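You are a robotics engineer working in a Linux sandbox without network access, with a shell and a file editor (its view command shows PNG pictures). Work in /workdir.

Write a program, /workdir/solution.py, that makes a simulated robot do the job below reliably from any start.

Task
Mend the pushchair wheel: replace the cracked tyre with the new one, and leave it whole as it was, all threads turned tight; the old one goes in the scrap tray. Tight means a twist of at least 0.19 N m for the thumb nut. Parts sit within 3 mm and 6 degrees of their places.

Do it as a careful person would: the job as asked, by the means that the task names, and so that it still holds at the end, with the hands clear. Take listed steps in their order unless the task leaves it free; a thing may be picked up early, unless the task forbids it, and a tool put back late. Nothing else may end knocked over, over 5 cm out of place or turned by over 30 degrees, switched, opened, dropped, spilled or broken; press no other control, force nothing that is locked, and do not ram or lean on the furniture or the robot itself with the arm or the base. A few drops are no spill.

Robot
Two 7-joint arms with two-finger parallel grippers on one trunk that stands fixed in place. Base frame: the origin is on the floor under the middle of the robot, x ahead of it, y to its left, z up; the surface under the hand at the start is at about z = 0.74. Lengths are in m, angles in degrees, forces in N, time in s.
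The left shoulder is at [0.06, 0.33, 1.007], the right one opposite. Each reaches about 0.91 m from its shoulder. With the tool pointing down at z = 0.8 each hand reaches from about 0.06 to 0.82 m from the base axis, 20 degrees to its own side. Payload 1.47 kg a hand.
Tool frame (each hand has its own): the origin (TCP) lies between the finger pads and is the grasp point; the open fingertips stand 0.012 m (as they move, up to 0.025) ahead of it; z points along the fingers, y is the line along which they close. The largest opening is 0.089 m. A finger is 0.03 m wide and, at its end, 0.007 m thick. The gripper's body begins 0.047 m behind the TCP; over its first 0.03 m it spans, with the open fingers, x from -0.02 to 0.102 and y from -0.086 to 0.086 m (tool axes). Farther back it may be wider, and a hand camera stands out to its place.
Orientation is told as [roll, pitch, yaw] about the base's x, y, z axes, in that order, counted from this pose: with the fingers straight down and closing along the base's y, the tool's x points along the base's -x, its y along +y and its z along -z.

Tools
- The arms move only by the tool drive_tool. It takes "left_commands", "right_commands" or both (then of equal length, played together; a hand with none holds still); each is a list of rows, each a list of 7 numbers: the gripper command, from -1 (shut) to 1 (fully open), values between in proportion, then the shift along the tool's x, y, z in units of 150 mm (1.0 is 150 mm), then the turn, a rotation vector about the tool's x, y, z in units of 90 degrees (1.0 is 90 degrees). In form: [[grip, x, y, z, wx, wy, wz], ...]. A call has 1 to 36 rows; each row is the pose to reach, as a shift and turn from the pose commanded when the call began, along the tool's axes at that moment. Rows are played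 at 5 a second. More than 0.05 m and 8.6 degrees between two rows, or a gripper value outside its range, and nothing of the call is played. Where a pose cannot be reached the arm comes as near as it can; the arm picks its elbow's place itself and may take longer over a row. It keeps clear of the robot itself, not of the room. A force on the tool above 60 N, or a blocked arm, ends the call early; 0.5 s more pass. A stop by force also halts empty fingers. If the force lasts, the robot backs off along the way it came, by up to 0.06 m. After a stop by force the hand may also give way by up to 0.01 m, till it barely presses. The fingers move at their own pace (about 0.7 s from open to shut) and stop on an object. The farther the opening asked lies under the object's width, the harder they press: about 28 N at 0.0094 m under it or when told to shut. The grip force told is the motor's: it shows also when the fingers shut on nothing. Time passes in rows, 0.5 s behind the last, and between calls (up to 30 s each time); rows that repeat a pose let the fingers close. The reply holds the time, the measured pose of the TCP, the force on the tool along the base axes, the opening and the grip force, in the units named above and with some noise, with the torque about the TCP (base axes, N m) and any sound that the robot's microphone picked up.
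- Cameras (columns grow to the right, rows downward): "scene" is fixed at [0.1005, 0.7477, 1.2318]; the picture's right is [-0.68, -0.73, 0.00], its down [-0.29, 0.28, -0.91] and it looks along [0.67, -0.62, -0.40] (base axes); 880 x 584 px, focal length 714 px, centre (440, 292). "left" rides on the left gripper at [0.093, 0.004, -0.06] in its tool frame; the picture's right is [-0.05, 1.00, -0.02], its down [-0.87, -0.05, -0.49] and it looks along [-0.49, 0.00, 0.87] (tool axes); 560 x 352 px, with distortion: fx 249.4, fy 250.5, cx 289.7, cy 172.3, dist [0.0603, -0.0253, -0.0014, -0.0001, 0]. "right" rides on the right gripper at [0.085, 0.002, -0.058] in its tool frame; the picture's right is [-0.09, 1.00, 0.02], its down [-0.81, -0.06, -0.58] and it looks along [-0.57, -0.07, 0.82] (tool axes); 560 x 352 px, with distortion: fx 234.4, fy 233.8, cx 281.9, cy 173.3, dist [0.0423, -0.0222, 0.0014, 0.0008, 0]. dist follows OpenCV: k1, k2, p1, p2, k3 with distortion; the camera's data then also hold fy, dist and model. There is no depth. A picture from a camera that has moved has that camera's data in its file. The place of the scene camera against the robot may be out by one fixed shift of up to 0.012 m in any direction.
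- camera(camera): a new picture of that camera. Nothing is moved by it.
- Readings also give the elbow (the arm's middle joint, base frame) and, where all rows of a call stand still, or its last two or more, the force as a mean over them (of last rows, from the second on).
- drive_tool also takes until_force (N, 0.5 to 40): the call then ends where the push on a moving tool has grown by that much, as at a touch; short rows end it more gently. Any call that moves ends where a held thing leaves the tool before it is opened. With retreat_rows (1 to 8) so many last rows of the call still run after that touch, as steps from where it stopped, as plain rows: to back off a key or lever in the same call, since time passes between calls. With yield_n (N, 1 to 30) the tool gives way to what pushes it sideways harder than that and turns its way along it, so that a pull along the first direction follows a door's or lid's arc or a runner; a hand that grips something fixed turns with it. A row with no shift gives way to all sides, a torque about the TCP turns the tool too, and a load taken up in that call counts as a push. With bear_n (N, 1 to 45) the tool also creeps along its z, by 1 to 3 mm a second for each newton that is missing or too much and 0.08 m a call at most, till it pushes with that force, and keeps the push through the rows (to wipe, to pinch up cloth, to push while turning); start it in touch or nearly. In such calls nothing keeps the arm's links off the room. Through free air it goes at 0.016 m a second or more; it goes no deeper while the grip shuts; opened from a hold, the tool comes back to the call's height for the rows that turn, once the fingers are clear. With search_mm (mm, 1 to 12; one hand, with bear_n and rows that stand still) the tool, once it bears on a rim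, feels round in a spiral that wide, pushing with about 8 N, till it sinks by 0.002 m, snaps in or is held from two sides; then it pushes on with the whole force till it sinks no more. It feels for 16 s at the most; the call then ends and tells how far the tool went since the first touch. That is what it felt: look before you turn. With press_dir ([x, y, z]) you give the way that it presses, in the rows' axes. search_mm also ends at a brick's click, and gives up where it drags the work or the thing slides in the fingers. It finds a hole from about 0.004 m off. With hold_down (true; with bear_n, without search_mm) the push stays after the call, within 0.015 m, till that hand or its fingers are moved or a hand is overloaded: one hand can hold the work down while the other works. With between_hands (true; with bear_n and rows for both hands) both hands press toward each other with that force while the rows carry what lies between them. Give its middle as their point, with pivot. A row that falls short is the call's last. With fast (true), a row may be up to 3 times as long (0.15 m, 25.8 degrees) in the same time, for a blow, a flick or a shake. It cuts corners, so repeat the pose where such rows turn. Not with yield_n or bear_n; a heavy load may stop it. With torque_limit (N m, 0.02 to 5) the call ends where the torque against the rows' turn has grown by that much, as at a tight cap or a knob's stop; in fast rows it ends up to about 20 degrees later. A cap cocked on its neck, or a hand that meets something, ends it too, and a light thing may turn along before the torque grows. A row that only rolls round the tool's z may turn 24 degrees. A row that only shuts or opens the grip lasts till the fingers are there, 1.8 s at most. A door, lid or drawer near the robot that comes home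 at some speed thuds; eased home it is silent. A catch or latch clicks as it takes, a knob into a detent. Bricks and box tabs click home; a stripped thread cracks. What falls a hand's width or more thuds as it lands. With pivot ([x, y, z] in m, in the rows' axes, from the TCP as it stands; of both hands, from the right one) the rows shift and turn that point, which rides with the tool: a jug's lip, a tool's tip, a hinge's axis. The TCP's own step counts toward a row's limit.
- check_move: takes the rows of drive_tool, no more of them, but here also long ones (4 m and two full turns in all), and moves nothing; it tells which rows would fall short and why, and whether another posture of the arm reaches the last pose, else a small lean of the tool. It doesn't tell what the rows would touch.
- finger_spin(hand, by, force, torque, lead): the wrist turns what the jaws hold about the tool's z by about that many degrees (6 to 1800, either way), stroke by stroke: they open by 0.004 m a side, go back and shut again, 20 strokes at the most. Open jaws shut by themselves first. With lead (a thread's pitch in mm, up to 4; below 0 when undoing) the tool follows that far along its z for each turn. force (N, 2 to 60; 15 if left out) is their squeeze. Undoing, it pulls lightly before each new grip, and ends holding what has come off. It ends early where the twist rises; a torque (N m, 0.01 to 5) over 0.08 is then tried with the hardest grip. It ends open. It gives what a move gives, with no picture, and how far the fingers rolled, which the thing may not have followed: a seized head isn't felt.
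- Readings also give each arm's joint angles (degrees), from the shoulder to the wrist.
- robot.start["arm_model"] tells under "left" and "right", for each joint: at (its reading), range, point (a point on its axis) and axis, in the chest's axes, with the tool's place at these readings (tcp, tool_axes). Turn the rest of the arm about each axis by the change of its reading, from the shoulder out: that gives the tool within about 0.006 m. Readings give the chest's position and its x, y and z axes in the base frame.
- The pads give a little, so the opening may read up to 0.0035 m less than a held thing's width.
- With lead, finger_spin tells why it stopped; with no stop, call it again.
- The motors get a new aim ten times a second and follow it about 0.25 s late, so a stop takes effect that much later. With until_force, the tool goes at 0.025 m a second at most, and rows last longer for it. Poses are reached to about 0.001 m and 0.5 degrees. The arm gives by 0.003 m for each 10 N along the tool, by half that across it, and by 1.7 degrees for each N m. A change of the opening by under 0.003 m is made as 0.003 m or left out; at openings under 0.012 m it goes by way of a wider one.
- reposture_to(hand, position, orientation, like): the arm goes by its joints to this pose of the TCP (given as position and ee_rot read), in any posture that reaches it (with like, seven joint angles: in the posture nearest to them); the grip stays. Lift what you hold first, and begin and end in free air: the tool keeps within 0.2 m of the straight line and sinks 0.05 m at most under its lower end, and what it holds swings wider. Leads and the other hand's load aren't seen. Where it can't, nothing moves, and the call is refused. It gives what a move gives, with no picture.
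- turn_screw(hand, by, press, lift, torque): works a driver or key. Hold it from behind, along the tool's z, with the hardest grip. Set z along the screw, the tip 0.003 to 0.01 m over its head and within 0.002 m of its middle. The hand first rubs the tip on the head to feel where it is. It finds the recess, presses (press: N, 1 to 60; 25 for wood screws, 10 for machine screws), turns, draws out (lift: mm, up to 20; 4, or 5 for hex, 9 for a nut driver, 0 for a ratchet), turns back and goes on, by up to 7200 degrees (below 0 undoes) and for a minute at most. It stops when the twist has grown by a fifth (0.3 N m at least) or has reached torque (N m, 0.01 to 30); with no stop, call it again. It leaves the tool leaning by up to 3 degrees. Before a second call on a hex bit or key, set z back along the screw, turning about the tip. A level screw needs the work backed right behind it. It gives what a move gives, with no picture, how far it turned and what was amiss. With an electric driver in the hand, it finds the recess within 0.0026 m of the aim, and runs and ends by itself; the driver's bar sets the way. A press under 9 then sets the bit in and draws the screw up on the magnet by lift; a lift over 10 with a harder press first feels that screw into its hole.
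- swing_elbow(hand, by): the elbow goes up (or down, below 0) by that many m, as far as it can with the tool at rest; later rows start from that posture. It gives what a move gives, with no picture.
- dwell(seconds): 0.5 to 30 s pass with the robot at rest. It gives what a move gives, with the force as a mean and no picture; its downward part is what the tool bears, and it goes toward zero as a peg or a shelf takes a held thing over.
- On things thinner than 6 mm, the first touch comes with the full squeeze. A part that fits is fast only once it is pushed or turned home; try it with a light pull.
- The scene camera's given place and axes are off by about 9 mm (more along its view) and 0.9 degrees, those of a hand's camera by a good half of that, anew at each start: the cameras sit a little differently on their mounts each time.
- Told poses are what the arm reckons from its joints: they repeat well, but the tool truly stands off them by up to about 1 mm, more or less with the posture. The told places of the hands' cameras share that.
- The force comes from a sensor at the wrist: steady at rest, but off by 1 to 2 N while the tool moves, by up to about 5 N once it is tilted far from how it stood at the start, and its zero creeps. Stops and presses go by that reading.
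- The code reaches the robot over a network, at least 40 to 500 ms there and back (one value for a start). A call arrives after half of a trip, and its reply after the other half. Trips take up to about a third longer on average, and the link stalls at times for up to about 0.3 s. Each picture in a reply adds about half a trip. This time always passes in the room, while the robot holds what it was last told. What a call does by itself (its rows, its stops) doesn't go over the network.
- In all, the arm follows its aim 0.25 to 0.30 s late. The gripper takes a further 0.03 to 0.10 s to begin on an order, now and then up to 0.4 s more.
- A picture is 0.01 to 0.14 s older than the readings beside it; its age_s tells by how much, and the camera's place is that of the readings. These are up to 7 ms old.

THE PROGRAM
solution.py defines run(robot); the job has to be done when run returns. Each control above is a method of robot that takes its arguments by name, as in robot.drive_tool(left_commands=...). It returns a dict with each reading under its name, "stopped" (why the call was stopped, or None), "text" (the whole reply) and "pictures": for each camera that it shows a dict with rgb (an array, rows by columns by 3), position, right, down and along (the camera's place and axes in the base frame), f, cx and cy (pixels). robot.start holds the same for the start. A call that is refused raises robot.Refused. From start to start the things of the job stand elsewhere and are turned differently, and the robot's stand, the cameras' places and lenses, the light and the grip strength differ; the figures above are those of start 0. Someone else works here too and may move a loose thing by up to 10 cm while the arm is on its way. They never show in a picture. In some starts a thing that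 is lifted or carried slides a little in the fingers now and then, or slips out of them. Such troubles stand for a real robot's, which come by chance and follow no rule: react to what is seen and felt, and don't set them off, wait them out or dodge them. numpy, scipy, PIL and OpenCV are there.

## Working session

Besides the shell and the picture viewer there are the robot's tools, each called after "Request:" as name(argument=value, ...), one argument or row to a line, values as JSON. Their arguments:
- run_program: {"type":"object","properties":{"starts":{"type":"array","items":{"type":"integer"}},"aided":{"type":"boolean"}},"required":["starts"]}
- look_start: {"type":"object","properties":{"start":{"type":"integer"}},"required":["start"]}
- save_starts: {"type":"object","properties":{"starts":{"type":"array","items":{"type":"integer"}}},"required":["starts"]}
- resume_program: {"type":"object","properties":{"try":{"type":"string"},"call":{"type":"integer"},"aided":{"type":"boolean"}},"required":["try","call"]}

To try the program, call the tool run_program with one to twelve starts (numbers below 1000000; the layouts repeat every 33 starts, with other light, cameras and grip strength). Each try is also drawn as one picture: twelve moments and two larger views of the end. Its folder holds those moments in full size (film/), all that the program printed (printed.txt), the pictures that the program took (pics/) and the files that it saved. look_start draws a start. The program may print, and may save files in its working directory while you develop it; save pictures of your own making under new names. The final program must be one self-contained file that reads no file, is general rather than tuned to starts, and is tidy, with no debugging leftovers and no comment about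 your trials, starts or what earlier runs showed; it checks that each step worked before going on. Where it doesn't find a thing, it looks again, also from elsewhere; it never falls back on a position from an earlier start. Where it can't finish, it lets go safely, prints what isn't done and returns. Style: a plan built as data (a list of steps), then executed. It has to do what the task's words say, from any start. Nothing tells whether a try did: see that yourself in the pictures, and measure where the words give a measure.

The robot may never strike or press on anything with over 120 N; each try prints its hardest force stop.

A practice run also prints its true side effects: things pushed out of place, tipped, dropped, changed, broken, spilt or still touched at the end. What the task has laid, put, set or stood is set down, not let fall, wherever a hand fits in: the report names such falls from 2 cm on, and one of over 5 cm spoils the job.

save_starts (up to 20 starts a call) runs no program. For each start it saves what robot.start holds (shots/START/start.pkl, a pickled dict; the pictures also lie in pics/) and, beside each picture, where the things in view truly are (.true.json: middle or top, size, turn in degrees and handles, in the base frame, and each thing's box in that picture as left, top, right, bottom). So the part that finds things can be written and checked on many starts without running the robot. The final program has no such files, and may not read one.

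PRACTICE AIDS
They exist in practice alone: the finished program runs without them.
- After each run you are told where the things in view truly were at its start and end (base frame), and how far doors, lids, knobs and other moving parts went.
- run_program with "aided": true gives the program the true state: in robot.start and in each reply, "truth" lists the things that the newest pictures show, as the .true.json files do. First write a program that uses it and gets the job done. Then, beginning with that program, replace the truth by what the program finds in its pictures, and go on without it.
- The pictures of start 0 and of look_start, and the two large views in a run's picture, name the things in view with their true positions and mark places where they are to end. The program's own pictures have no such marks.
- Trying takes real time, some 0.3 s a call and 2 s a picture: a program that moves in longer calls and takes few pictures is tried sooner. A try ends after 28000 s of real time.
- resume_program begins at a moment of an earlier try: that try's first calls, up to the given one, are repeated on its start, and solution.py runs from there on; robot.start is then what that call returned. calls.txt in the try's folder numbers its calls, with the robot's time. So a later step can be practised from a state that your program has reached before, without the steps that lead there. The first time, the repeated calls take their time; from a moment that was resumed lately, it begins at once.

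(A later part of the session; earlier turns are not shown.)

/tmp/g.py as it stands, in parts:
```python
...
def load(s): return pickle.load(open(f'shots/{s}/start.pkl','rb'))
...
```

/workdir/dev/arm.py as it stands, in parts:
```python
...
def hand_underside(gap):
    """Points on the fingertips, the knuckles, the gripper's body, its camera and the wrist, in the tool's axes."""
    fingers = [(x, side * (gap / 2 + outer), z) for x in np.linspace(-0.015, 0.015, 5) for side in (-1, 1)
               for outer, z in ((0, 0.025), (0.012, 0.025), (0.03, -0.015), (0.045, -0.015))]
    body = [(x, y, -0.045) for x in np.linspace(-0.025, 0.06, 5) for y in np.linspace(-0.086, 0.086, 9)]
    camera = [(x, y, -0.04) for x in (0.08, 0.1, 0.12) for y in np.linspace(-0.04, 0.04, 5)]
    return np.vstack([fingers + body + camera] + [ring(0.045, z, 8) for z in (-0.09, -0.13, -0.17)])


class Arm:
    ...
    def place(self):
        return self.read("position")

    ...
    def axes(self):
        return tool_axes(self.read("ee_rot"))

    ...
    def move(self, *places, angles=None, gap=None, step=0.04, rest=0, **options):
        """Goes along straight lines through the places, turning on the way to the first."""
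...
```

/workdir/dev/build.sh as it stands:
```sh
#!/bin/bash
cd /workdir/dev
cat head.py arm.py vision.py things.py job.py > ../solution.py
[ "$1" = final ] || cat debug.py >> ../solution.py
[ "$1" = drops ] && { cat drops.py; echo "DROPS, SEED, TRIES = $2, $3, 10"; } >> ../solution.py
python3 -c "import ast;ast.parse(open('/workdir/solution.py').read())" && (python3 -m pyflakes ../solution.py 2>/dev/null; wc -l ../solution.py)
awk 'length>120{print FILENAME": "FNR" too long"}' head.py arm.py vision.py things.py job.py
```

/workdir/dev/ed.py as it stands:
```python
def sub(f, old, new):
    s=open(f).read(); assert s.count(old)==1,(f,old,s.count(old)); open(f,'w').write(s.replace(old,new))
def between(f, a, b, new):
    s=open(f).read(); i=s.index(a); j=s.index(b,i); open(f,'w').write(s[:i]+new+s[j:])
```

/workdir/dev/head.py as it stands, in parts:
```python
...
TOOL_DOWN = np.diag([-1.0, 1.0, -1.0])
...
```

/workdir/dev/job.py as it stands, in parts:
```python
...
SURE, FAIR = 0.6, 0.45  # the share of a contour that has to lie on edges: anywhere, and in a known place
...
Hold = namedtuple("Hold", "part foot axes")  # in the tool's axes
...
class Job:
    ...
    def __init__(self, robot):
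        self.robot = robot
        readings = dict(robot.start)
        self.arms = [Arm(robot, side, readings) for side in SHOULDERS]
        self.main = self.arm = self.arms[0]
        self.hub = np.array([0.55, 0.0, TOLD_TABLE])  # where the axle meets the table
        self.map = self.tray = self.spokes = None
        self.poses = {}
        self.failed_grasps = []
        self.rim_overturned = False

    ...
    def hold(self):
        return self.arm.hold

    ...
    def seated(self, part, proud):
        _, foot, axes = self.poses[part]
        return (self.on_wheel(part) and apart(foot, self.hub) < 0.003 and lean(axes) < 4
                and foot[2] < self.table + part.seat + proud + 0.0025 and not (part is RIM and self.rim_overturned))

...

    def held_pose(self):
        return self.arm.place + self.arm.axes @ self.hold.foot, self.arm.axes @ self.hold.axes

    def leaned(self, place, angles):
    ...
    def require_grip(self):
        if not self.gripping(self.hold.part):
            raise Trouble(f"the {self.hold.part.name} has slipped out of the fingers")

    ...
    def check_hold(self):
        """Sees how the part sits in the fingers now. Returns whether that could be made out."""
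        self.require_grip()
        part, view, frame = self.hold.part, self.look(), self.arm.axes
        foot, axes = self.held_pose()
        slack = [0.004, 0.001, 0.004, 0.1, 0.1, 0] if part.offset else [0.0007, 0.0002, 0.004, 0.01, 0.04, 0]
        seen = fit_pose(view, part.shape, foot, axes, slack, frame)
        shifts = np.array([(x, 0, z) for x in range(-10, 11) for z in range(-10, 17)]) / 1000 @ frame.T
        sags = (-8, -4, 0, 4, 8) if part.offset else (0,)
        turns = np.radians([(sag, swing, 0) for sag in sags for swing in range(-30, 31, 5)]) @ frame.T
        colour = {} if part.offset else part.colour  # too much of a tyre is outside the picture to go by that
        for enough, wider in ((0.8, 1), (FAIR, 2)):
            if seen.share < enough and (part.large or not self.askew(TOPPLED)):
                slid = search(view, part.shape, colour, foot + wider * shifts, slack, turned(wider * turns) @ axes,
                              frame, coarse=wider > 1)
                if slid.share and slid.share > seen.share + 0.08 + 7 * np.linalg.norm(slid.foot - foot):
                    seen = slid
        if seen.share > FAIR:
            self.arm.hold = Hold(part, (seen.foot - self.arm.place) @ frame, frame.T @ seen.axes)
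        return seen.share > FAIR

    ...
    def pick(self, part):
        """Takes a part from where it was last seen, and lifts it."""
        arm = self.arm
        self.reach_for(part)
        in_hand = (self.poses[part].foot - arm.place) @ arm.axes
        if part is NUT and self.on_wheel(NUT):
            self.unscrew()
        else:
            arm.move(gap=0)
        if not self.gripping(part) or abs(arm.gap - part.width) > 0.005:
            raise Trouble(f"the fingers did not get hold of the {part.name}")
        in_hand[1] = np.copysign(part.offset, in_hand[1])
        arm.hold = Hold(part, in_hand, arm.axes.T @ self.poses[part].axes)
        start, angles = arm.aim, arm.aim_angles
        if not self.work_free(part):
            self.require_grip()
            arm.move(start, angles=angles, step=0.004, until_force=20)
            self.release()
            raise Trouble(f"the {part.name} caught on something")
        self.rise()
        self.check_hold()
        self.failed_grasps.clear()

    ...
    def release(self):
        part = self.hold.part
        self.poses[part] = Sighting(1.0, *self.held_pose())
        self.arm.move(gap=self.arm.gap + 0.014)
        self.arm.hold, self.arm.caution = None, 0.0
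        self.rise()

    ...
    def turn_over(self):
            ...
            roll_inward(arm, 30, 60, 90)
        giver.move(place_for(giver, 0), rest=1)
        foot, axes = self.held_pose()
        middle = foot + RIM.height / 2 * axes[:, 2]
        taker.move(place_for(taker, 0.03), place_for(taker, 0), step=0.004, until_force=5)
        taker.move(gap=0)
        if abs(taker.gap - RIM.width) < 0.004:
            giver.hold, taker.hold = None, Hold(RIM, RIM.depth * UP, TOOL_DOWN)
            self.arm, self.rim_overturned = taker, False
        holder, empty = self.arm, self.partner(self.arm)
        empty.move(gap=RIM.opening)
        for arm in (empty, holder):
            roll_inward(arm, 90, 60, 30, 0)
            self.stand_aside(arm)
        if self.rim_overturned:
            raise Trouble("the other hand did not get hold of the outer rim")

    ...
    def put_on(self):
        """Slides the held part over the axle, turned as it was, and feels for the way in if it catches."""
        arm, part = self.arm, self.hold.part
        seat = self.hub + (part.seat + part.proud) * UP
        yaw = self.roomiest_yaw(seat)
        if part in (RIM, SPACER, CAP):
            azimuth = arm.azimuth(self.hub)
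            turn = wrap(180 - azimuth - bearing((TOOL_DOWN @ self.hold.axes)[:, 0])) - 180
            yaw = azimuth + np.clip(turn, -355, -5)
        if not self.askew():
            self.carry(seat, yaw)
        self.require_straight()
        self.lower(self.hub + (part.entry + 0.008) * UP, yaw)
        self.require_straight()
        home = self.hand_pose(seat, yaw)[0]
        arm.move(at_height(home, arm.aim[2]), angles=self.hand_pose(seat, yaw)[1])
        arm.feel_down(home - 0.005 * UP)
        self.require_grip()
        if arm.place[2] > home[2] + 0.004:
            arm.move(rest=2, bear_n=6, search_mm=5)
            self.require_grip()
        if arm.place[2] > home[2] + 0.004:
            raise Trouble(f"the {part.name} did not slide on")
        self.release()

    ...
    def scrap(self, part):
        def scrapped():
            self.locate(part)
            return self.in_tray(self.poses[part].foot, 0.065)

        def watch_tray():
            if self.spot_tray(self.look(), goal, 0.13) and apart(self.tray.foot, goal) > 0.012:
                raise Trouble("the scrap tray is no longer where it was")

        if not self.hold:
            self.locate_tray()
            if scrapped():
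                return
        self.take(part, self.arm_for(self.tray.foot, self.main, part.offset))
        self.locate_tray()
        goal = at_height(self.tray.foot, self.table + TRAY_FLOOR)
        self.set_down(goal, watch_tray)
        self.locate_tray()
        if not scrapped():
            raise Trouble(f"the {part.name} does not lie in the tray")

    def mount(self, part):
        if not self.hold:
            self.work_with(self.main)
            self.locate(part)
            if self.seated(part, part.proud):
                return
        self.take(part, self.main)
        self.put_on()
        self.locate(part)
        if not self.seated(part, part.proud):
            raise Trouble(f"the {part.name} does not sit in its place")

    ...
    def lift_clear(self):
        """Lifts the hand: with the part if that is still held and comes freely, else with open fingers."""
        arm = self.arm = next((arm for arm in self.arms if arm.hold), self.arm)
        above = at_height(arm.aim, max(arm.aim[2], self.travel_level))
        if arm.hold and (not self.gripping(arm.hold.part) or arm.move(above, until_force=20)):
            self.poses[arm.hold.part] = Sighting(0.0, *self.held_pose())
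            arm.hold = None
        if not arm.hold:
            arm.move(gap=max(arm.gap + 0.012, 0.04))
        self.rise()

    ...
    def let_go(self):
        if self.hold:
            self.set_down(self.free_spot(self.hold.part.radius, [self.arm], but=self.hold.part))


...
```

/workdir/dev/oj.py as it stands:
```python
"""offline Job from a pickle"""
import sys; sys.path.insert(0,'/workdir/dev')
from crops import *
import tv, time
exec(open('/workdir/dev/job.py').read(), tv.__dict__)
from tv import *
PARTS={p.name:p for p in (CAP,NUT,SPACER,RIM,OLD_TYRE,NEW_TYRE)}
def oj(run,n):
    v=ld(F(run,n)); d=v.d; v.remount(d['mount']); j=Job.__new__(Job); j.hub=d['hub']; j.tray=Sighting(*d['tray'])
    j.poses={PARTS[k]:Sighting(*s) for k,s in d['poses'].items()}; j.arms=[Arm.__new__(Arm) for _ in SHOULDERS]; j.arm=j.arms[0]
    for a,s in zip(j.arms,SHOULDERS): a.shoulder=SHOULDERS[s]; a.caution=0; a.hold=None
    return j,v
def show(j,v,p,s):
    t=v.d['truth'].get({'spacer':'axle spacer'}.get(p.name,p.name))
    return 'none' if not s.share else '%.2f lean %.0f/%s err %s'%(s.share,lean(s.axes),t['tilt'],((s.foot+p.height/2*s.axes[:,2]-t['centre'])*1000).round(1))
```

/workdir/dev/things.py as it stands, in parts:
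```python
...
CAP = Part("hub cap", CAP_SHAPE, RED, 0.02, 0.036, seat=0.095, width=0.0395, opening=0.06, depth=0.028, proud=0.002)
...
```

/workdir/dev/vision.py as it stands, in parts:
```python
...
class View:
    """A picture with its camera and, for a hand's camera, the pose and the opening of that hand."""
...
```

```bash
cd /workdir/dev && ./lg 031_start79 "== fit the hub" 22 200; grep "hold hub cap\|cal " ../runs/031_start79/log.txt | head -5 | sed 's/  */ /g'; grep "hold cracked" ../runs/031_start75/log.txt | sed 's/  */ /g'; grep -n "camera\|drive" ../runs/030_start75/calls.txt | sed -n '135,175p' | cut -d: -f2 | sed 's/ s drive_tool//; s/ s camera/c/' | tr '\n' ';'; cat ../runs/02[2-9]*/log.txt | grep "hold hub cap" | grep "tilt [0-2] " | sed 's/.*cap //; s/gap.*err//; s/[][\/]/ /g' | awk '{print $2,$4,$6,$9,$12}' | python3 -c "
import sys,numpy as np
a=np.loadtxt(sys.stdin); print(len(a)); print(np.percentile(a,[0,2,10,50,90,98,100],axis=0).round(2))"
```

```text
[1005] == fit the hub cap and press it home
[1011] v090 spot_standing hub cap True 0.94 [-147.1 -62.9 -0.1] lean 0.0 err [-0.3 0.5 -0.6] tilt 0 yaw 55.0 
[1011] v090 tell_ends hub cap True 0.94 [-147.1 -62.9 -0.1] lean 0.0 err [-0.3 0.5 -0.6] tilt 0 yaw 55.0 
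[1011] roomiest hub cap [-147.1 -62.9 27.9] [ -0. 0. -260.]
[1026] feel False rel [0.1 0.2 0.4] h 68.1 F [-0.4 0. 0.1] gap 60.1
[1027] v091 spot_standing hub cap True 0.88 [-146.8 -62.6 -0. ] lean 0.0 err [ 0.1 0.9 -0.6] tilt 0 yaw 55.0 
[1031] v092 between hub cap 0.93
[1037] v093 hold hub cap True 0.79/0.79 [ 0.2 -0.1 26.9] lean [-0.2 -0.7] gap 39.2 err [0.2 0.5 0.1] tilt 0 yaw 55.0
[1037] roomiest hub cap [ 0.3 -0.4 123.9] [ -0.2 0.7 -60. ]
[1046] v094 hold hub cap True 0.90/0.90 [ 0. -0.1 27.3] lean [-0. -0.2] gap 39.2 err [ 0.1 1. -0.9] tilt 0 yaw -84.0
[1050] feel False rel [-0.3 0.5 -0.3] h 159.0 F [-0.1 0. 0. ] gap 39.2
[1051] v095 hold hub cap True 0.91/0.91 [ 0.6 -0.1 25.8] lean [-0. -1.6] gap 39.2 err [-0.6 2.1 1.1] tilt 0 yaw -84.0
[1058] feel True rel [-0.2 0.3 6.3] h 124.1 F [-0.8 0.2 0.6] gap 39.2
[1063] v096 spot_standing hub cap True 0.92 [-0. -0.3 96.1] lean 0.1 err [-0.2 0.2 -0.4] tilt 0 yaw -83.0 
[1070] drive_tool ['until_force'] ['heard: snap', "stopped in row 18 (left hand): the force on the tool changed by as much as was asked; the commanded pose now lies on the row's line, as far along as 
[1070] feel True rel [ 1.2 -0.1 50.4] h 156.2 F [0.3 0.2 1.9] gap 0.0
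[1074] v097 spot_standing hub cap True 0.96 [-0. -0.2 94.3] lean 0.1 err [-0.1 0.2 -1.2] tilt 0 yaw -83.0 
[1074] == take the hands clear
[ 63] cal left [661.9 171.5 746.4] [-0.9 -2.6 -5.6] [ 0.2 -0.2 -0.1] [-0.1 0.5 -0.6]
[ 82] v010 hold hub cap True 0.92/0.92 [ 0.9 0. 27.4] lean [ 0. -1.4] gap 39.6 err [-0.8 1.6 1.1] tilt 0 yaw -83.0
[ 91] v011 hold hub cap True 0.84/0.84 [ 0.2 0.1 28.5] lean [0.2 0.1] gap 39.6 err [0.3 0.5 0.2] tilt 1 yaw 55.0
[ 100] v012 hold hub cap True 0.86/0.86 [-0.1 0.1 28.9] lean [0.2 0.2] gap 39.6 err [-0.1 1.3 -1.1] tilt 0 yaw 55.0
[ 578] cal right [395. 57.9 746.5] [-0.1 2.4 -0.3] [0.3 0.2 0.1] [-120. -50.1 -0.5]
[ 464] v040 hold cracked tyre True 0.82/0.82 [ 1.5 58.3 45.6] lean [0. 1.2] gap 22.8 err [-0.2 1.5 0.5] tilt 1 yaw -84.0
[ 470] v042 hold cracked tyre True 0.79/0.80 [ 1.6 58.2 45.4] lean [0.2 1.2] gap 22.8 err [-1. 0.4 0.7] tilt 1 yaw -46.0
[ 477] v045 hold cracked tyre True 0.80/0.80 [ 1.7 58. 45.5] lean [0.3 1.2] gap 22.8 err [-0.7 1. 0.6] tilt 1 yaw -46.0
145 474.6;146 476.4;147 476.5c;148 480.9;149 481.0c;150 482.5;151 483.7;152 485.1;153 487.1;154 487.2c;155 489.2;156 489.4c;157 492.1;158 492.1c;159 495.6;160 495.7c;161 497.5;162 503.4;163 504.2;164 504.3c;165 506.4;166 506.4c;167 507.7;168 513.7;169 517.1;170 517.2c;171 520.0;172 520.1c;173 521.5;174 525.3;175 526.1;176 526.3c;177 527.7;178 531.5;179 532.5;180 533.9;181 536.1;182 536.2c;183 539.0;184 539.1c;185 540.8;341
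[[  0.21  -5.2   22.9  -40.8   -6.8 ]
 [  0.59  -2.    25.38  -1.5   -3.54]
 [  0.69  -0.6   26.3   -1.1   -1.7 ]
 [  0.83   0.2   27.8   -0.1   -0.5 ]
 [  0.94   1.1   29.2    0.8    1.2 ]
 [  0.97   1.62  32.92   1.72   1.8 ]
 [  1.     2.    35.6   21.1    2.2 ]]
```

```bash
cd /workdir/dev && cat > t12.py <<'E'
from oj import *
j,v0=oj('031_start79',93); d=v0.d
Rc=v0.told_axes@d['axes']; pc=(np.array(v0.picture['position'])-d['place'])@d['axes']
class A: pass
a=A(); a.gap=0.0392; a.mount=d['mount']; j.arm=a; j.require_grip=lambda:None
h=(CAP,np.array([0,0,0.0278]),TOOL_DOWN); a.hold=Hold(*h); a.firm_hold=a.hold
for f in sorted(glob.glob('/workdir/runs/030_start79/pics/*.png')):
    if not 366<=int(f.split('/')[-1][:3])<470: continue
    p=json.load(open(f[:-3]+'json')); p['rgb']=np.array(Image.open(f))[...,:3]
    v=View(p); a.axes=v.told_axes.T@Rc; a.place=np.array(p['position'])-a.axes@pc
    j.look=lambda: View(p,(a.place,a.axes,a.gap),a.mount)
    r=j.check_hold(); x,y,z=TOOL_DOWN@a.hold.axes[:,2]; print(f[-12:-9],r,(a.hold.foot*1000).round(1),np.degrees(np.arctan2(x,z)).round(1),end='; ')
E
python3 t12.py
```

```text
366 True [ 0.2 -0.1 28.3] 0.5; 368 True [ 0.8 -0.1 26.1] -1.6; 372 True [ 1.4 -0.1 25.8] -1.4; 380 True [ 1.8 -0.1 25.5] -1.1; 385 True [ 2.2 -0.1 25.3] -1.1; 393 True [ 6.8 -0.1 18. ] -5.9; 397 True [ 7.2 -0.  17.9] -5.6; 405 True [ 7.3 -0.  17.9] -5.4; 410 True [ 7.2  0.  18.4] -4.7; 418 True [ 7.5  0.  17.4] -5.6; 422 True [ 7.8  0.  17.4] -5.4; 430 True [ 7.7  0.  17.3] -5.5; 435 True [ 7.7  0.  17.6] -5.2; 443 True [ 7.7  0.  17.5] -4.9; 447 True [ 7.7  0.1 17.8] -4.6; 455 True [ 8.   0.  16.6] -5.3; 460 True [ 8.1  0.  16.8] -5.1; 468 True [ 8.3 -0.  16.4] -4.8; 
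```

```bash
cd /workdir/dev && python3 - <<'E'
from ed import *
sub('job.py','''    def held_pose(self):
        return self.arm.place + self.arm.axes @ self.hold.foot, self.arm.axes @ self.hold.axes
''','''    def held_pose(self, hold=None):
        _, foot, axes = hold or self.hold
        return self.arm.place + self.arm.axes @ foot, self.arm.axes @ axes

    def hold_of(self, part, seen):
        return Hold(part, (seen.foot - self.arm.place) @ self.arm.axes, self.arm.axes.T @ seen.axes)
''')
sub('job.py','''        foot, axes = self.held_pose()
        slack = [0.004''','''        foot, axes = self.held_pose(self.as_taken)
        slack = [0.004''')
sub('job.py','''        shifts = np.array([(x, 0, z) for x in range(-10, 11) for z in range(-10, 17)]) / 1000 @ frame.T
''','''        shifts = np.array([*product(range(-10, 11), [0], range(-10 if part.large else -3, 17))]) / 1000 @ frame.T
''')
sub('job.py','''                    seen = slid
''','''                    seen, self.as_taken = slid, self.hold_of(part, slid)
''')
sub('job.py','''                if slid.share and slid.share > seen.share''','''                if slid.share > FAIR and slid.share > seen.share''')
sub('job.py','self.arm.hold = Hold(part, (seen.foot - self.arm.place) @ frame, frame.T @ seen.axes)','self.arm.hold = self.hold_of(part, seen)')
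sub('job.py','arm.hold = Hold(part, in_hand','arm.hold = self.as_taken = Hold(part, in_hand')
sub('job.py','self.arm, self.rim_overturned = taker, False','self.arm, self.as_taken, self.rim_overturned = taker, taker.hold, False')
sub('job.py','''        self.poses = {}
''','''        self.as_taken = None  # the hold that each look at the held part starts from, so that errors don't add up
        self.fallen = None  # a part that has slipped out and has not been set down since
        self.poses = {}
''')
sub('job.py','self.arm.hold, self.arm.caution = None, 0.0','self.arm.hold, self.fallen, self.arm.caution = None, None, 0.0')
sub('job.py','''            arm.hold = None
        if not arm.hold''','''            arm.hold, self.fallen = None, arm.hold.part
        if not arm.hold''')
sub('job.py','''            if scrapped():
                return''','''            if scrapped() and part is not self.fallen:
                return''')
sub('job.py','''            if self.seated(part, part.proud):
                return''','''            if self.seated(part, part.proud) and not (part.large and part is self.fallen):
                return''')
sub('job.py','''        if arm.place[2] > home[2] + 0.004:
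            arm.move(rest=2, bear_n=6, search_mm=5)
            self.require_grip()
        if arm.place[2] > home[2] + 0.004:
            raise''','''        highest = home[2] + (0.008 if part is CAP else 0.004)
        if arm.place[2] > highest:
            arm.move(rest=2, bear_n=6, search_mm=5)
            self.require_grip()
        if arm.place[2] > highest:
            self.lift_clear()
            self.let_go()
            raise''')
sub('t12.py','a.firm_hold=a.hold','j.as_taken=a.hold')
E
python3 t12.py; ./build.sh
```

```text
366 True [ 0.2 -0.1 28.3] 0.5; 368 True [ 0.6 -0.1 26.2] -1.7; 372 True [-0.2 -0.1 28.2] -0.0; 380 True [-1.6 -0.1 31.3] 2.8; 385 True [ 1.2 -0.1 27.5] 0.8; 393 True [ 1.7 -0.1 25.6] -1.3; 397 True [ 1.1 -0.1 27.4] 0.4; 405 True [ 1.7 -0.1 25.6] -1.1; 410 True [ 1.1 -0.1 27.2] 0.3; 418 True [ 1.8 -0.1 25.5] -1.0; 422 True [ 1.1 -0.1 27.3] 0.7; 430 True [ 1.8 -0.1 25.5] -0.9; 435 True [ 1.2 -0.1 27.2] 0.7; 443 True [ 1.8 -0.1 25.4] -0.6; 447 True [ 1.1 -0.1 27.4] 1.3; 455 True [ 1.8 -0.1 25.4] -0.1; 460 True [ 1.2 -0.1 27.2] 1.7; 468 True [ 1.8 -0.1 25.2] 0.4; 1588 ../solution.py
```

```bash
cd /workdir/dev && for f in ../runs/0{22,23,29,31}_*/log.txt; do awk '/== /{s=$0; sub(/.*== /,"",s)} /search_mm/{print s}' $f; done | sort | uniq -c; ls -d ../runs/0{22,23,29,31}_* | wc -l; grep -h search_mm ../runs/0{22,23,29,31}_*/log.txt | sed 's/.*search_mm.\]//; s/  */ /g' | cut -c1-200 | head -20; for p in "thumb nut" spacer "outer rim"; do cat ../runs/02[2-9]*/log.txt | grep "hold $p" | grep "tilt [0-2] " | sed "s/.*$p //; s/gap.*err//; s/[][\/]/ /g" | awk '{print $2,$4,$6,$9,$12}' | python3 -c "
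import sys,numpy as np
a=np.loadtxt(sys.stdin); print(len(a), np.percentile(a,[0,2,50,98,100],axis=0).T.round(2).tolist())"; done
```

```text
      3 fit the new tyre
      2 fit the outer rim, turned as it was
      5 fit the spacer
      3 fit the thumb nut and turn it tight
34
 ['the right tool went since the first touch: [-0.0006, -0.0005, 0.0]', 'stopped in row 3 (right hand): it sank and bears again, or is held from two sides; the commanded pose is now the measured one']
 ['the left tool went since the first touch: [0.0021, 0.0036, -0.0088]', 'stopped in row 3 (left hand): it sank and bears again, or is held from two sides; the commanded pose is now the measured one']
 ['the left tool went since the first touch: [0.001, 0.0011, -0.0002]', 'stopped in row 3 (left hand): it sank and bears again, or is held from two sides; the commanded pose is now the measured one'] 
 ['the left tool went since the first touch: [-0.001, 0.0002, 0.0]'] p [ -0.8 -0.8 119.6] yaw -104 F [ 5.3 -1.2 7.6] gap 21.6
 ['the left tool went since the first touch: [-0.0001, 0.0002, -0.0007]', 'stopped in row 3 (left hand): it sank and bears again, or is held from two sides; the commanded pose is now the measured one'
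 ['the left tool went since the first touch: [-0.0011, 0.0, 0.0001]', 'stopped in row 3 (left hand): it sank and bears again, or is held from two sides; the commanded pose is now the measured one'] p 
 ['the left tool went since the first touch: [-0.0001, 0.0, -0.0003]'] p [ -0.2 0.7 137.5] yaw -76 F [-7.1 3.1 10.8] gap 27.7
 ['the left tool went since the first touch: [-0.0001, 0.0007, -0.0003]'] p [ 0.7 0.4 108.1] yaw -84 F [-7.8 -5.6 6.1] gap 28.1
 ['the right tool went since the first touch: [-0.0009, -0.0004, 0.0]', 'stopped in row 3 (right hand): it sank and bears again, or is held from two sides; the commanded pose is now the measured one']
 ['the right tool went since the first touch: [-0.0007, -0.0007, 0.0002]', 'stopped in row 3 (right hand): it sank and bears again, or is held from two sides; the commanded pose is now the measured on
 ['the right tool went since the first touch: [0.0006, -0.0009, -0.0118]', 'stopped in row 3 (right hand): it sank and bears again, or is held from two sides; the commanded pose is now the measured on
 ['the left tool went since the first touch: [-0.0042, -0.0002, -0.0046]', 'stopped in row 3 (left hand): it sank and bears again, or is held from two sides; the commanded pose is now the measured one
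 ['the left tool went since the first touch: [-0.0008, 0.0003, -0.0002]', 'stopped in row 3 (left hand): it sank and bears again, or is held from two sides; the commanded pose is now the measured one'
296 [[0.35, 0.89, 0.98, 1.0, 1.0], [-2.6, -1.1, -0.2, 0.9, 6.2], [23.2, 26.4, 27.5, 30.3, 31.3], [-0.7, -0.31, 0.5, 1.6, 3.6], [-2.5, -1.91, -0.7, 0.6, 3.2]]
297 [[0.35, 0.86, 0.95, 1.0, 1.0], [-8.1, -1.2, -0.1, 0.9, 6.0], [23.9, 26.48, 27.6, 28.61, 29.1], [-0.9, -0.6, 0.1, 0.81, 2.0], [-2.5, -2.0, -0.6, 0.61, 65.5]]
304 [[0.2, 0.26, 0.83, 0.91, 0.93], [-10.6, -1.1, -0.1, 3.49, 6.6], [43.0, 43.6, 48.5, 53.28, 60.9], [-2.6, -1.69, -0.05, 8.2, 10.2], [-11.3, -1.69, -0.5, 0.59, 1.5]]
```

Request:
run_program(
  starts=[86,87,88,89,90,91,92,93,94,33,34,35],
  aided=true,
)

```text
start 86: the program ran to its end; ended at 919 s after 316 calls; force stops 0; side effects: none; picture: runs/032_start86/film.png
truly, at the start (base frame, m): new tyre middle [0.702, 0.378, 0.756], turned -63.0 degrees; outer rim middle [0.695, 0.116, 0.817], turned -94.0 degrees; hub cap middle [0.695, 0.116, 0.854], turned -94.0 degrees; cracked tyre middle [0.695, 0.116, 0.8], turned -94.0 degrees; scrap top [0.661, -0.085, 0.745], turned -90.0 degrees
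truly, at the end (base frame, m): new tyre middle [0.695, 0.116, 0.8], turned 124.0 degrees; outer rim middle [0.695, 0.116, 0.817], turned -92.0 degrees; hub cap middle [0.695, 0.116, 0.854], turned -94.0 degrees; cracked tyre middle [0.663, -0.085, 0.76], turned 11.0 degrees; scrap top [0.661, -0.085, 0.745], turned -90.0 degrees
Trying to fit the outer rim, turned as it was: the left arm did not arrive: stopped in row 9 (left hand): the held thing left the tool; the commanded pose is now the measured one
The wheel is mended, and the cracked tyre lies in the scrap tray.

start 87: the program ran to its end; ended at 981 s after 308 calls; force stops 0; side effects: none; picture: runs/032_start87/film.png
truly, at the start (base frame, m): new tyre middle [0.503, -0.362, 0.752], turned 87.0 degrees; outer rim middle [0.609, -0.168, 0.813], turned -90.0 degrees; hub cap middle [0.609, -0.168, 0.85], turned -90.0 degrees; cracked tyre middle [0.609, -0.168, 0.796], turned -90.0 degrees; scrap top [0.558, 0.098, 0.741], turned -90.0 degrees; scrap tray middle [0.558, 0.098, 0.751], turned -90.0 degrees
truly, at the end (base frame, m): new tyre middle [0.609, -0.167, 0.796], turned 139.0 degrees; outer rim middle [0.609, -0.168, 0.813], turned -92.0 degrees; hub cap middle [0.609, -0.168, 0.85], turned -90.0 degrees; cracked tyre middle [0.56, 0.098, 0.756], turned -6.0 degrees; scrap top [0.558, 0.099, 0.741], turned -90.0 degrees
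The wheel is mended, and the cracked tyre lies in the scrap tray.

start 88: the program ran to its end; ended at 943 s after 326 calls; force stops 0; side effects: none; picture: runs/032_start88/film.png
truly, at the start (base frame, m): inner rim middle [0.651, 0.073, 0.798], turned -85.0 degrees; new tyre middle [0.523, 0.265, 0.764], turned -76.0 degrees; outer rim middle [0.651, 0.073, 0.825], turned -85.0 degrees; hub cap middle [0.651, 0.073, 0.862], turned -85.0 degrees; cracked tyre middle [0.651, 0.073, 0.808], turned -85.0 degrees; scrap top [0.613, -0.151, 0.753], turned -129.0 degrees; scrap tray middle [0.613, -0.151, 0.763], turned -129.0 degrees
truly, at the end (base frame, m): inner rim middle [0.651, 0.073, 0.798], turned -85.0 degrees; new tyre middle [0.652, 0.074, 0.808], turned -40.0 degrees; outer rim middle [0.651, 0.073, 0.825], turned -86.0 degrees; hub cap middle [0.651, 0.073, 0.862], turned -85.0 degrees; cracked tyre middle [0.615, -0.153, 0.768], turned -84.0 degrees; scrap top [0.613, -0.151, 0.753], turned -129.0 degrees
Trying to unscrew the thumb nut: the thumb nut has slipped out of the fingers
The wheel is mended, and the cracked tyre lies in the scrap tray.

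start 89: the program ran to its end; ended at 882 s after 302 calls; force stops 0; side effects: none; picture: runs/032_start89/film.png
truly, at the start (base frame, m): new tyre middle [0.417, 0.393, 0.763], turned 149.0 degrees; outer rim middle [0.61, 0.267, 0.824], turned -82.0 degrees; hub cap middle [0.61, 0.267, 0.861], turned -82.0 degrees; cracked tyre middle [0.61, 0.267, 0.807], turned -82.0 degrees; scrap top [0.736, 0.001, 0.752], turned -52.0 degrees; scrap tray middle [0.736, 0.001, 0.762], turned -52.0 degrees
truly, at the end (base frame, m): new tyre middle [0.61, 0.267, 0.807], turned 145.0 degrees; outer rim middle [0.61, 0.267, 0.824], turned -82.0 degrees; hub cap middle [0.61, 0.267, 0.861], turned -82.0 degrees; cracked tyre middle [0.737, 0.002, 0.767], turned -62.0 degrees; scrap top [0.736, 0.001, 0.752], turned -52.0 degrees
The wheel is mended, and the cracked tyre lies in the scrap tray.

start 90: the program ran to its end; ended at 894 s after 307 calls; force stops 0; side effects: none; picture: runs/032_start90/film.png
truly, at the start (base frame, m): new tyre middle [0.588, 0.522, 0.763], turned -142.0 degrees; outer rim middle [0.68, 0.298, 0.824], turned -79.0 degrees; hub cap middle [0.68, 0.298, 0.861], turned -79.0 degrees; cracked tyre middle [0.68, 0.298, 0.807], turned -79.0 degrees; scrap top [0.667, 0.066, 0.752], turned -111.0 degrees; scrap tray middle [0.667, 0.066, 0.762], turned -111.0 degrees
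truly, at the end (base frame, m): inner rim middle [0.68, 0.298, 0.797], turned -79.0 degrees; new tyre middle [0.68, 0.297, 0.807], turned -165.0 degrees; outer rim middle [0.681, 0.298, 0.824], turned -78.0 degrees; hub cap middle [0.68, 0.298, 0.861], turned -79.0 degrees; cracked tyre middle [0.669, 0.066, 0.767], turned -29.0 degrees; scrap top [0.667, 0.066, 0.752], turned -111.0 degrees
Trying to fit the thumb nut and turn it tight: the thumb nut is no longer where it was
The wheel is mended, and the cracked tyre lies in the scrap tray.

start 91: the program ran to its end; ended at 1048 s after 344 calls; force stops 1, the hardest at 60 N; side effects: none; picture: runs/032_start91/film.png
truly, at the start (base frame, m): new tyre middle [0.711, 0.214, 0.75], turned 176.0 degrees; outer rim middle [0.663, 0.064, 0.811], turned -98.0 degrees; hub cap middle [0.663, 0.064, 0.848], turned -98.0 degrees; cracked tyre middle [0.663, 0.064, 0.794], turned -98.0 degrees; scrap top [0.622, -0.213, 0.739], turned -120.0 degrees
truly, at the end (base frame, m): new tyre middle [0.663, 0.064, 0.794], turned 160.0 degrees; outer rim middle [0.663, 0.064, 0.811], turned -97.0 degrees; hub cap middle [0.663, 0.064, 0.848], turned -97.0 degrees; cracked tyre middle [0.621, -0.215, 0.754], turned -55.0 degrees; scrap top [0.622, -0.213, 0.739], turned -120.0 degrees
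The wheel is mended, and the cracked tyre lies in the scrap tray.

start 92: the program ran to its end; ended at 1110 s after 328 calls; force stops 0; side effects: none; picture: runs/032_start92/film.png
truly, at the start (base frame, m): inner rim middle [0.675, -0.169, 0.783], turned -88.0 degrees; new tyre middle [0.702, -0.42, 0.749], turned -152.0 degrees; outer rim middle [0.675, -0.169, 0.81], turned -88.0 degrees; hub cap middle [0.675, -0.169, 0.847], turned -88.0 degrees; cracked tyre middle [0.675, -0.169, 0.793], turned -88.0 degrees; scrap top [0.598, 0.1, 0.738], turned -89.0 degrees; scrap tray middle [0.598, 0.1, 0.748], turned -89.0 degrees
truly, at the end (base frame, m): inner rim middle [0.675, -0.169, 0.783], turned -85.0 degrees; new tyre middle [0.676, -0.169, 0.793], turned -132.0 degrees; outer rim middle [0.675, -0.169, 0.81], turned -89.0 degrees; hub cap middle [0.675, -0.169, 0.847], turned -89.0 degrees; cracked tyre middle [0.602, 0.098, 0.753], turned -22.0 degrees; scrap top [0.598, 0.1, 0.738], turned -89.0 degrees
Trying to unscrew the thumb nut: the right arm did not arrive: stopped in row 4 (right hand): the held thing left the tool; the commanded pose is now the measured one
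The wheel is mended, and the cracked tyre lies in the scrap tray.

start 93: the program ran to its end; ended at 887 s after 304 calls; force stops 0; side effects: none; picture: runs/032_start93/film.png
truly, at the start (base frame, m): new tyre middle [0.657, -0.451, 0.746], turned 45.0 degrees; outer rim middle [0.682, -0.165, 0.807], turned -85.0 degrees; hub cap middle [0.682, -0.165, 0.844], turned -85.0 degrees; cracked tyre middle [0.682, -0.165, 0.79], turned -85.0 degrees; scrap top [0.717, 0.047, 0.735], turned -58.0 degrees
truly, at the end (base frame, m): new tyre middle [0.682, -0.166, 0.79], turned -141.0 degrees; outer rim middle [0.682, -0.166, 0.807], turned -87.0 degrees; hub cap middle [0.682, -0.165, 0.844], turned -85.0 degrees; cracked tyre middle [0.718, 0.047, 0.75], turned -70.0 degrees; scrap top [0.717, 0.047, 0.735], turned -58.0 degrees
The wheel is mended, and the cracked tyre lies in the scrap tray.

start 94: the program ran to its end; ended at 862 s after 309 calls; force stops 0; side effects: none; picture: runs/032_start94/film.png
truly, at the start (base frame, m): new tyre middle [0.455, 0.457, 0.765], turned -34.0 degrees; outer rim middle [0.637, 0.284, 0.826], turned -77.0 degrees; hub cap middle [0.637, 0.284, 0.862], turned -77.0 degrees; cracked tyre middle [0.637, 0.284, 0.809], turned -77.0 degrees; scrap top [0.654, 0.004, 0.754], turned -79.0 degrees
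truly, at the end (base frame, m): new tyre middle [0.636, 0.284, 0.808], turned -17.0 degrees; outer rim middle [0.636, 0.284, 0.825], turned -78.0 degrees; hub cap middle [0.637, 0.284, 0.862], turned -78.0 degrees; cracked tyre middle [0.655, 0.003, 0.769], turned -52.0 degrees; scrap top [0.654, 0.004, 0.754], turned -79.0 degrees
The wheel is mended, and the cracked tyre lies in the scrap tray.

start 33: the program ran to its end; ended at 867 s after 302 calls; force stops 1, the hardest at 60 N; side effects: none; picture: runs/032_start33/film.png
truly, at the start (base frame, m): new tyre middle [0.57, 0.428, 0.755], turned 1.0 degrees; outer rim middle [0.648, 0.264, 0.816], turned -79.0 degrees; hub cap middle [0.648, 0.264, 0.853], turned -79.0 degrees; cracked tyre middle [0.648, 0.264, 0.799], turned -79.0 degrees; scrap top [0.689, 0.015, 0.744], turned -80.0 degrees; scrap tray middle [0.689, 0.015, 0.754], turned -80.0 degrees
truly, at the end (base frame, m): new tyre middle [0.649, 0.264, 0.799], turned 33.0 degrees; outer rim middle [0.648, 0.264, 0.816], turned -79.0 degrees; hub cap middle [0.648, 0.264, 0.853], turned -78.0 degrees; cracked tyre middle [0.691, 0.013, 0.759], turned -71.0 degrees; scrap top [0.689, 0.015, 0.744], turned -80.0 degrees
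Trying to unscrew the thumb nut: the thumb nut has slipped out of the fingers
The wheel is mended, and the cracked tyre lies in the scrap tray.

start 34: the program ran to its end; ended at 869 s after 301 calls; force stops 0; side effects: none; picture: runs/032_start34/film.png
truly, at the start (base frame, m): new tyre middle [0.775, 0.555, 0.745], turned -38.0 degrees; outer rim middle [0.621, 0.285, 0.806], turned -81.0 degrees; hub cap middle [0.621, 0.285, 0.843], turned -81.0 degrees; cracked tyre middle [0.621, 0.285, 0.789], turned -81.0 degrees; scrap top [0.603, 0.082, 0.734], turned -72.0 degrees; scrap tray middle [0.603, 0.082, 0.744], turned -72.0 degrees
truly, at the end (base frame, m): new tyre middle [0.621, 0.286, 0.789], turned -50.0 degrees; outer rim middle [0.621, 0.285, 0.806], turned -80.0 degrees; hub cap middle [0.621, 0.285, 0.843], turned -81.0 degrees; cracked tyre middle [0.602, 0.081, 0.749], turned -50.0 degrees; scrap top [0.603, 0.082, 0.734], turned -72.0 degrees
The wheel is mended, and the cracked tyre lies in the scrap tray.

start 35: the program ran to its end; ended at 882 s after 299 calls; force stops 0; side effects: none; picture: runs/032_start35/film.png
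truly, at the start (base frame, m): new tyre middle [0.684, -0.318, 0.747], turned -88.0 degrees; outer rim middle [0.649, -0.092, 0.808], turned -84.0 degrees; hub cap middle [0.649, -0.092, 0.845], turned -84.0 degrees; cracked tyre middle [0.649, -0.092, 0.791], turned -84.0 degrees; scrap top [0.645, 0.092, 0.736], turned -113.0 degrees
truly, at the end (base frame, m): new tyre middle [0.649, -0.091, 0.791], turned -66.0 degrees; outer rim middle [0.649, -0.092, 0.808], turned -86.0 degrees; hub cap middle [0.649, -0.092, 0.845], turned -83.0 degrees; cracked tyre middle [0.647, 0.092, 0.751], turned 59.0 degrees; scrap top [0.645, 0.093, 0.736], turned -113.0 degrees
The wheel is mended, and the cracked tyre lies in the scrap tray.
```

```bash
cd /workdir/dev && for s in 91 33; do echo "-- $s"; grep "finger_spin\|60 N\|TROUBLE" ../runs/032_start$s/log.txt | sed 's/  */ /g' | cut -c1-260; done; ./ctx 032_start88 "slipped" 4 3; ./ctx 029_start68 "slipped" 3 3
```

```text
-- 91
[ 150] finger_spin [] ['fingers rolled: -360.0', 'strokes: 3'] p [ 0.1 -0.2 131.2] yaw -84 F [ 0. -0.2 0.2] gap 44.1
[ 216] finger_spin [] ['fingers rolled: -770.0', 'strokes: 5'] p [ 0.5 -0.3 135.4] yaw -83 F [-0.1 -0.2 0.3] gap 42.0
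[ 281] finger_spin [] ['fingers rolled: -720.0', 'strokes: 5'] p [ 0.2 -0. 137.7] yaw -33 F [-0.2 -0.2 0. ] gap 42.0
[ 292] finger_spin [] ['fingers rolled: 150.0', 'strokes: 2'] p [ 0.5 -0.1 136.1] yaw -33 F [-0.2 -0.2 0.3] gap 42.0
[ 359] finger_spin [] ['fingers rolled: -870.0', 'strokes: 6', 'stopped: it has come off its thread and is still held'] p [ 0.4 0.5 143.5] yaw -183 F [ 0. -0.3 -0.9] gap 27.5
[ 880] finger_spin [] ['fingers rolled: 1190.0', 'strokes: 7'] p [ 1.2 -0.6 134.4] yaw -84 F [-0.4 -0.4 0.1] gap 42.0
[ 943] finger_spin [] ['fingers rolled: 900.0', 'strokes: 6'] p [ -0.1 -0.1 127.8] yaw -374 F [-0.4 -0.4 0.1] gap 42.0
[ 968] finger_spin [] ['fingers rolled: 83.0', 'strokes: 3', 'stopped: the twist at the wrist rose to the torque asked for'] p [ 0.2 -0.5 129.6] yaw -375 F [-0.4 -0.5 -0.1] gap 42.0
[ 982] finger_spin [] ['fingers rolled: 1.0', 'strokes: 2', 'stopped: the twist at the wrist rose to the torque asked for'] p [ 0. -0.4 128.5] yaw -301 F [-0.7 -0.4 0. ] gap 42.0
[1038] drive_tool ['until_force'] ['heard: snap', 'stopped in row 20 (left hand): the force on the tool passed its limit at 60 N (the readings are from after the stop); the commanded pose is now the measured one'] p [ 2.5 -0.2 156. ] yaw -84 F [-1.4 0.1 1.2] g
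-- 33
[ 143] finger_spin [] ['fingers rolled: -360.0', 'strokes: 3'] p [ 0.2 0.6 130.6] yaw -66 F [-0.2 -0.2 0. ] gap 44.4
[ 206] finger_spin [] ['fingers rolled: -760.0', 'strokes: 5'] p [ -0.1 0.6 134.4] yaw -66 F [-0.2 -0.1 0. ] gap 44.4
[ 270] finger_spin [] ['fingers rolled: -740.0', 'strokes: 5'] p [ -0. 0.5 137.3] yaw -26 F [-0.1 -0.5 0.1] gap 43.9
[ 280] finger_spin [] ['fingers rolled: 150.0', 'strokes: 2'] p [ -0.5 0.2 136.8] yaw -5 F [ 0.1 -0.4 0.4] gap 43.9
[ 331] finger_spin [] ['fingers rolled: -690.0', 'strokes: 5', 'stopped: it has come off its thread and is still held'] p [ -0.6 0.4 144.8] yaw -155 F [ 0. -0.3 -0.9] gap 28.3
[ 342] TROUBLE the thumb nut has slipped out of the fingers ['set_aside', 'park', 'set_down', 'lower', 'require_grip']
[ 702] finger_spin [] ['fingers rolled: 1200.0', 'strokes: 7'] p [ -0.3 -0.1 131.6] yaw -67 F [-0.2 0. -0.5] gap 44.4
[ 763] finger_spin [] ['fingers rolled: 900.0', 'strokes: 6'] p [ -0.6 0.1 129.7] yaw -367 F [-0.1 0.2 -0.4] gap 43.9
[ 786] finger_spin [] ['fingers rolled: 84.0', 'strokes: 3', 'stopped: the twist at the wrist rose to the torque asked for'] p [ -0. 0.4 130. ] yaw -368 F [-0.1 0.1 -0.5] gap 43.7
[ 799] finger_spin [] ['fingers rolled: 1.0', 'strokes: 2', 'stopped: the twist at the wrist rose to the torque asked for'] p [ -0.1 0.5 128.5] yaw -278 F [-0.2 0.3 -0.4] gap 43.7
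[ 859] drive_tool ['until_force'] ['heard: snap', 'stopped in row 19 (left hand): the force on the tool passed its limit at 60 N (the readings are from after the stop); the commanded pose is now the measured one'] p [ 3.4 1.4 156. ] yaw -66 F [ 0.4 0.3 -0.5] g
[ 332] roomiest thumb nut [-157.7 63.1 27. ] [ 0.1 -0.1 -50. ]
[ 336] v020 hold thumb nut True 0.97/0.97 [-0.5 0.2 26.8] lean [0.3 0.3] gap 27.6 err [ 0.5 -0.4 -0.9] tilt 0 yaw 128.0
[ 340] drive_tool ['until_force'] ['heard: thud', 'stopped in row 6 (left hand): the held thing left the tool'] p [-157.9 63.2 123.4] yaw -74 F [-0.2 0.1 0.2] gap 0.0
[ 340] feel True rel [ 0.1 0.1 56.6] h 123.4 F [-0.2 0.1 0.2] gap 0.0
[ 340] TROUBLE the thumb nut has slipped out of the fingers ['set_aside', 'park', 'set_down', 'lower', 'require_grip']
[ 356] v021 hold thumb nut True 1.00/1.00 [-0.4 0. 26.9] lean [0.2 0.9] gap 27.7 err [-0.5 -0.1 -1.6] tilt 1 yaw -20.0
[ 360] drive_tool ['until_force'] ['heard: thud', 'stopped in row 5 (right hand): the held thing left the tool'] p [ -97.2 -126.8 143. ] yaw 3 F [-0.3 0.8 0.2] gap 0.0
[ 360] feel True rel [ 0.3 0.2 76.1] h 143.0 F [-0.3 0.8 0.2] gap 0.0
[ 360] TROUBLE the thumb nut has slipped out of the fingers ['set_aside', 'park', 'set_down', 'lower', 'require_grip']
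```

```bash
cd /workdir/dev && for d in ../runs/0{29,32}_*; do echo -n "${d##*start}: "; sed -n '/== fit the hub/,$p' $d/log.txt | grep -B1 "snap" | sed 's/.*feel True.*h /FIRST h /; s/.*spot_st.*//; s/.*stopped in row/row/; s/(.*passed.*\] p/60N/; s/(.*\] p//; s/yaw.*//; s/  */ /g' | tr '\n' ' '; echo; done
```

```text
62:  row 16 [ 0.2 0. 156. ]  
63: FIRST h 157.3 F [-1.3 -1.2 1.9] gap 0.0 row 16 [ 2.5 1.6 156. ]  
64:  row 19 [ 1.4 -1. 155.9]  
65:  row 18 [ 1.6 -0.3 156.2]  
66: FIRST h 156.9 F [ 0. -0.1 1.9] gap 0.0 row 17 [ 4.6 0.6 156. ]  
67:  row 18 [ 0.8 0. 155.5]  
68:  row 19 [ 1.2 1. 155.8]  
69:  row 18 [ 1.6 -0.5 156. ]  
70:  row 18 [ 0.6 -0.3 155.8]  
71:  row 18 [ 0.4 0.4 155.9]  
72:  row 21 [ 3.1 -0.3 156. ]  
73: [ 961] swing row 18 [ 0.6 0.2 155.3]  
33:  row 19 60N [ 3.4 1.4 156. ]  
34:  row 17 [ 1.4 0.5 156.1]  
35:  row 19 [ 3.5 1.2 155.5]  
86:  row 19 [ 0.7 0.1 156. ]  
87:  row 17 [ 1.2 0.6 156. ]  
88: FIRST h 157.0 F [-1. 0.7 2.6] gap 0.0 row 18 [ 4.1 -0.1 156. ]  
89:  row 17 [ 0.7 -0.1 155.4]  
90:  row 19 [ 1.2 -0.2 155.7]  
91:  row 20 60N [ 2.5 -0.2 156. ]  
92:  row 19 [ 0.7 -0.3 155.8]  
93:  row 19 [ 0.7 0.5 156.1]  
94: FIRST h 157.2 F [-0.7 -0.7 1.4] gap 0.0 row 16 [ 3.5 0.9 156.2]  
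```

```bash
cd /workdir/dev && cp head.py arm.py vision.py things.py job.py debug.py bak5/ && ./build.sh drops 1 107 && cat dr.py
```

```text
1627 ../solution.py
"""dr.py RUN: each drop, where the part came to rest, and the troubles after it"""
import sys,glob,re,pickle,numpy as np,itertools
for d in sorted(glob.glob('/workdir/runs/%s_*'%sys.argv[1])):
    L=open(d+'/log.txt').read().split('\n'); print('--',d.split('start')[1])
    idx=[i for i,l in enumerate(L) if '] DROP' in l or (len(sys.argv)>2 and 'TROUBLE' in l and ('left the tool' in l or 'slipped' in l))]
    for i,k in zip(idx,idx[1:]+[len(L)]):
        n=next((int(m.group(1)) for l in L[i:] for m in [re.search(r'\] v(\d+) spot',l)] if m),None)
        name=next((x for x in ('cracked tyre','new tyre','outer rim','hub cap','thumb nut','spacer') if any(x in l for l in [next((q for q in L[i:] if 'spot_' in q),'')])),None)
        if n is None: continue
        p=pickle.load(open(glob.glob(d+'/v%03d_*'%n)[0],'rb')); t=p['truth'][{'spacer':'axle spacer'}.get(name,name)]
        tr=[re.sub(r'the |'+name+r'| \[.*|stopped in row \d+ \(\w+ hand\)|arm did not arrive','',l.split('TROUBLE ')[1])[:34].strip() for l in L[i+1:k] if 'TROUBLE' in l and 'purpose' not in l]
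        r=re.findall(r'-?\d+\.',L[i].split(name)[-1])
        print(' ',name,'r%.0f'%np.hypot(float(r[0]),float(r[1])) if 'DROP' in L[i] else '','v%d'%n,((t['centre']-p['hub'])*1000).round().astype(int),'tilt',t['tilt'],'; '.join('%dx %s'%(len(list(g)),x) for x,g in itertools.groupby(tr))[:200])
```

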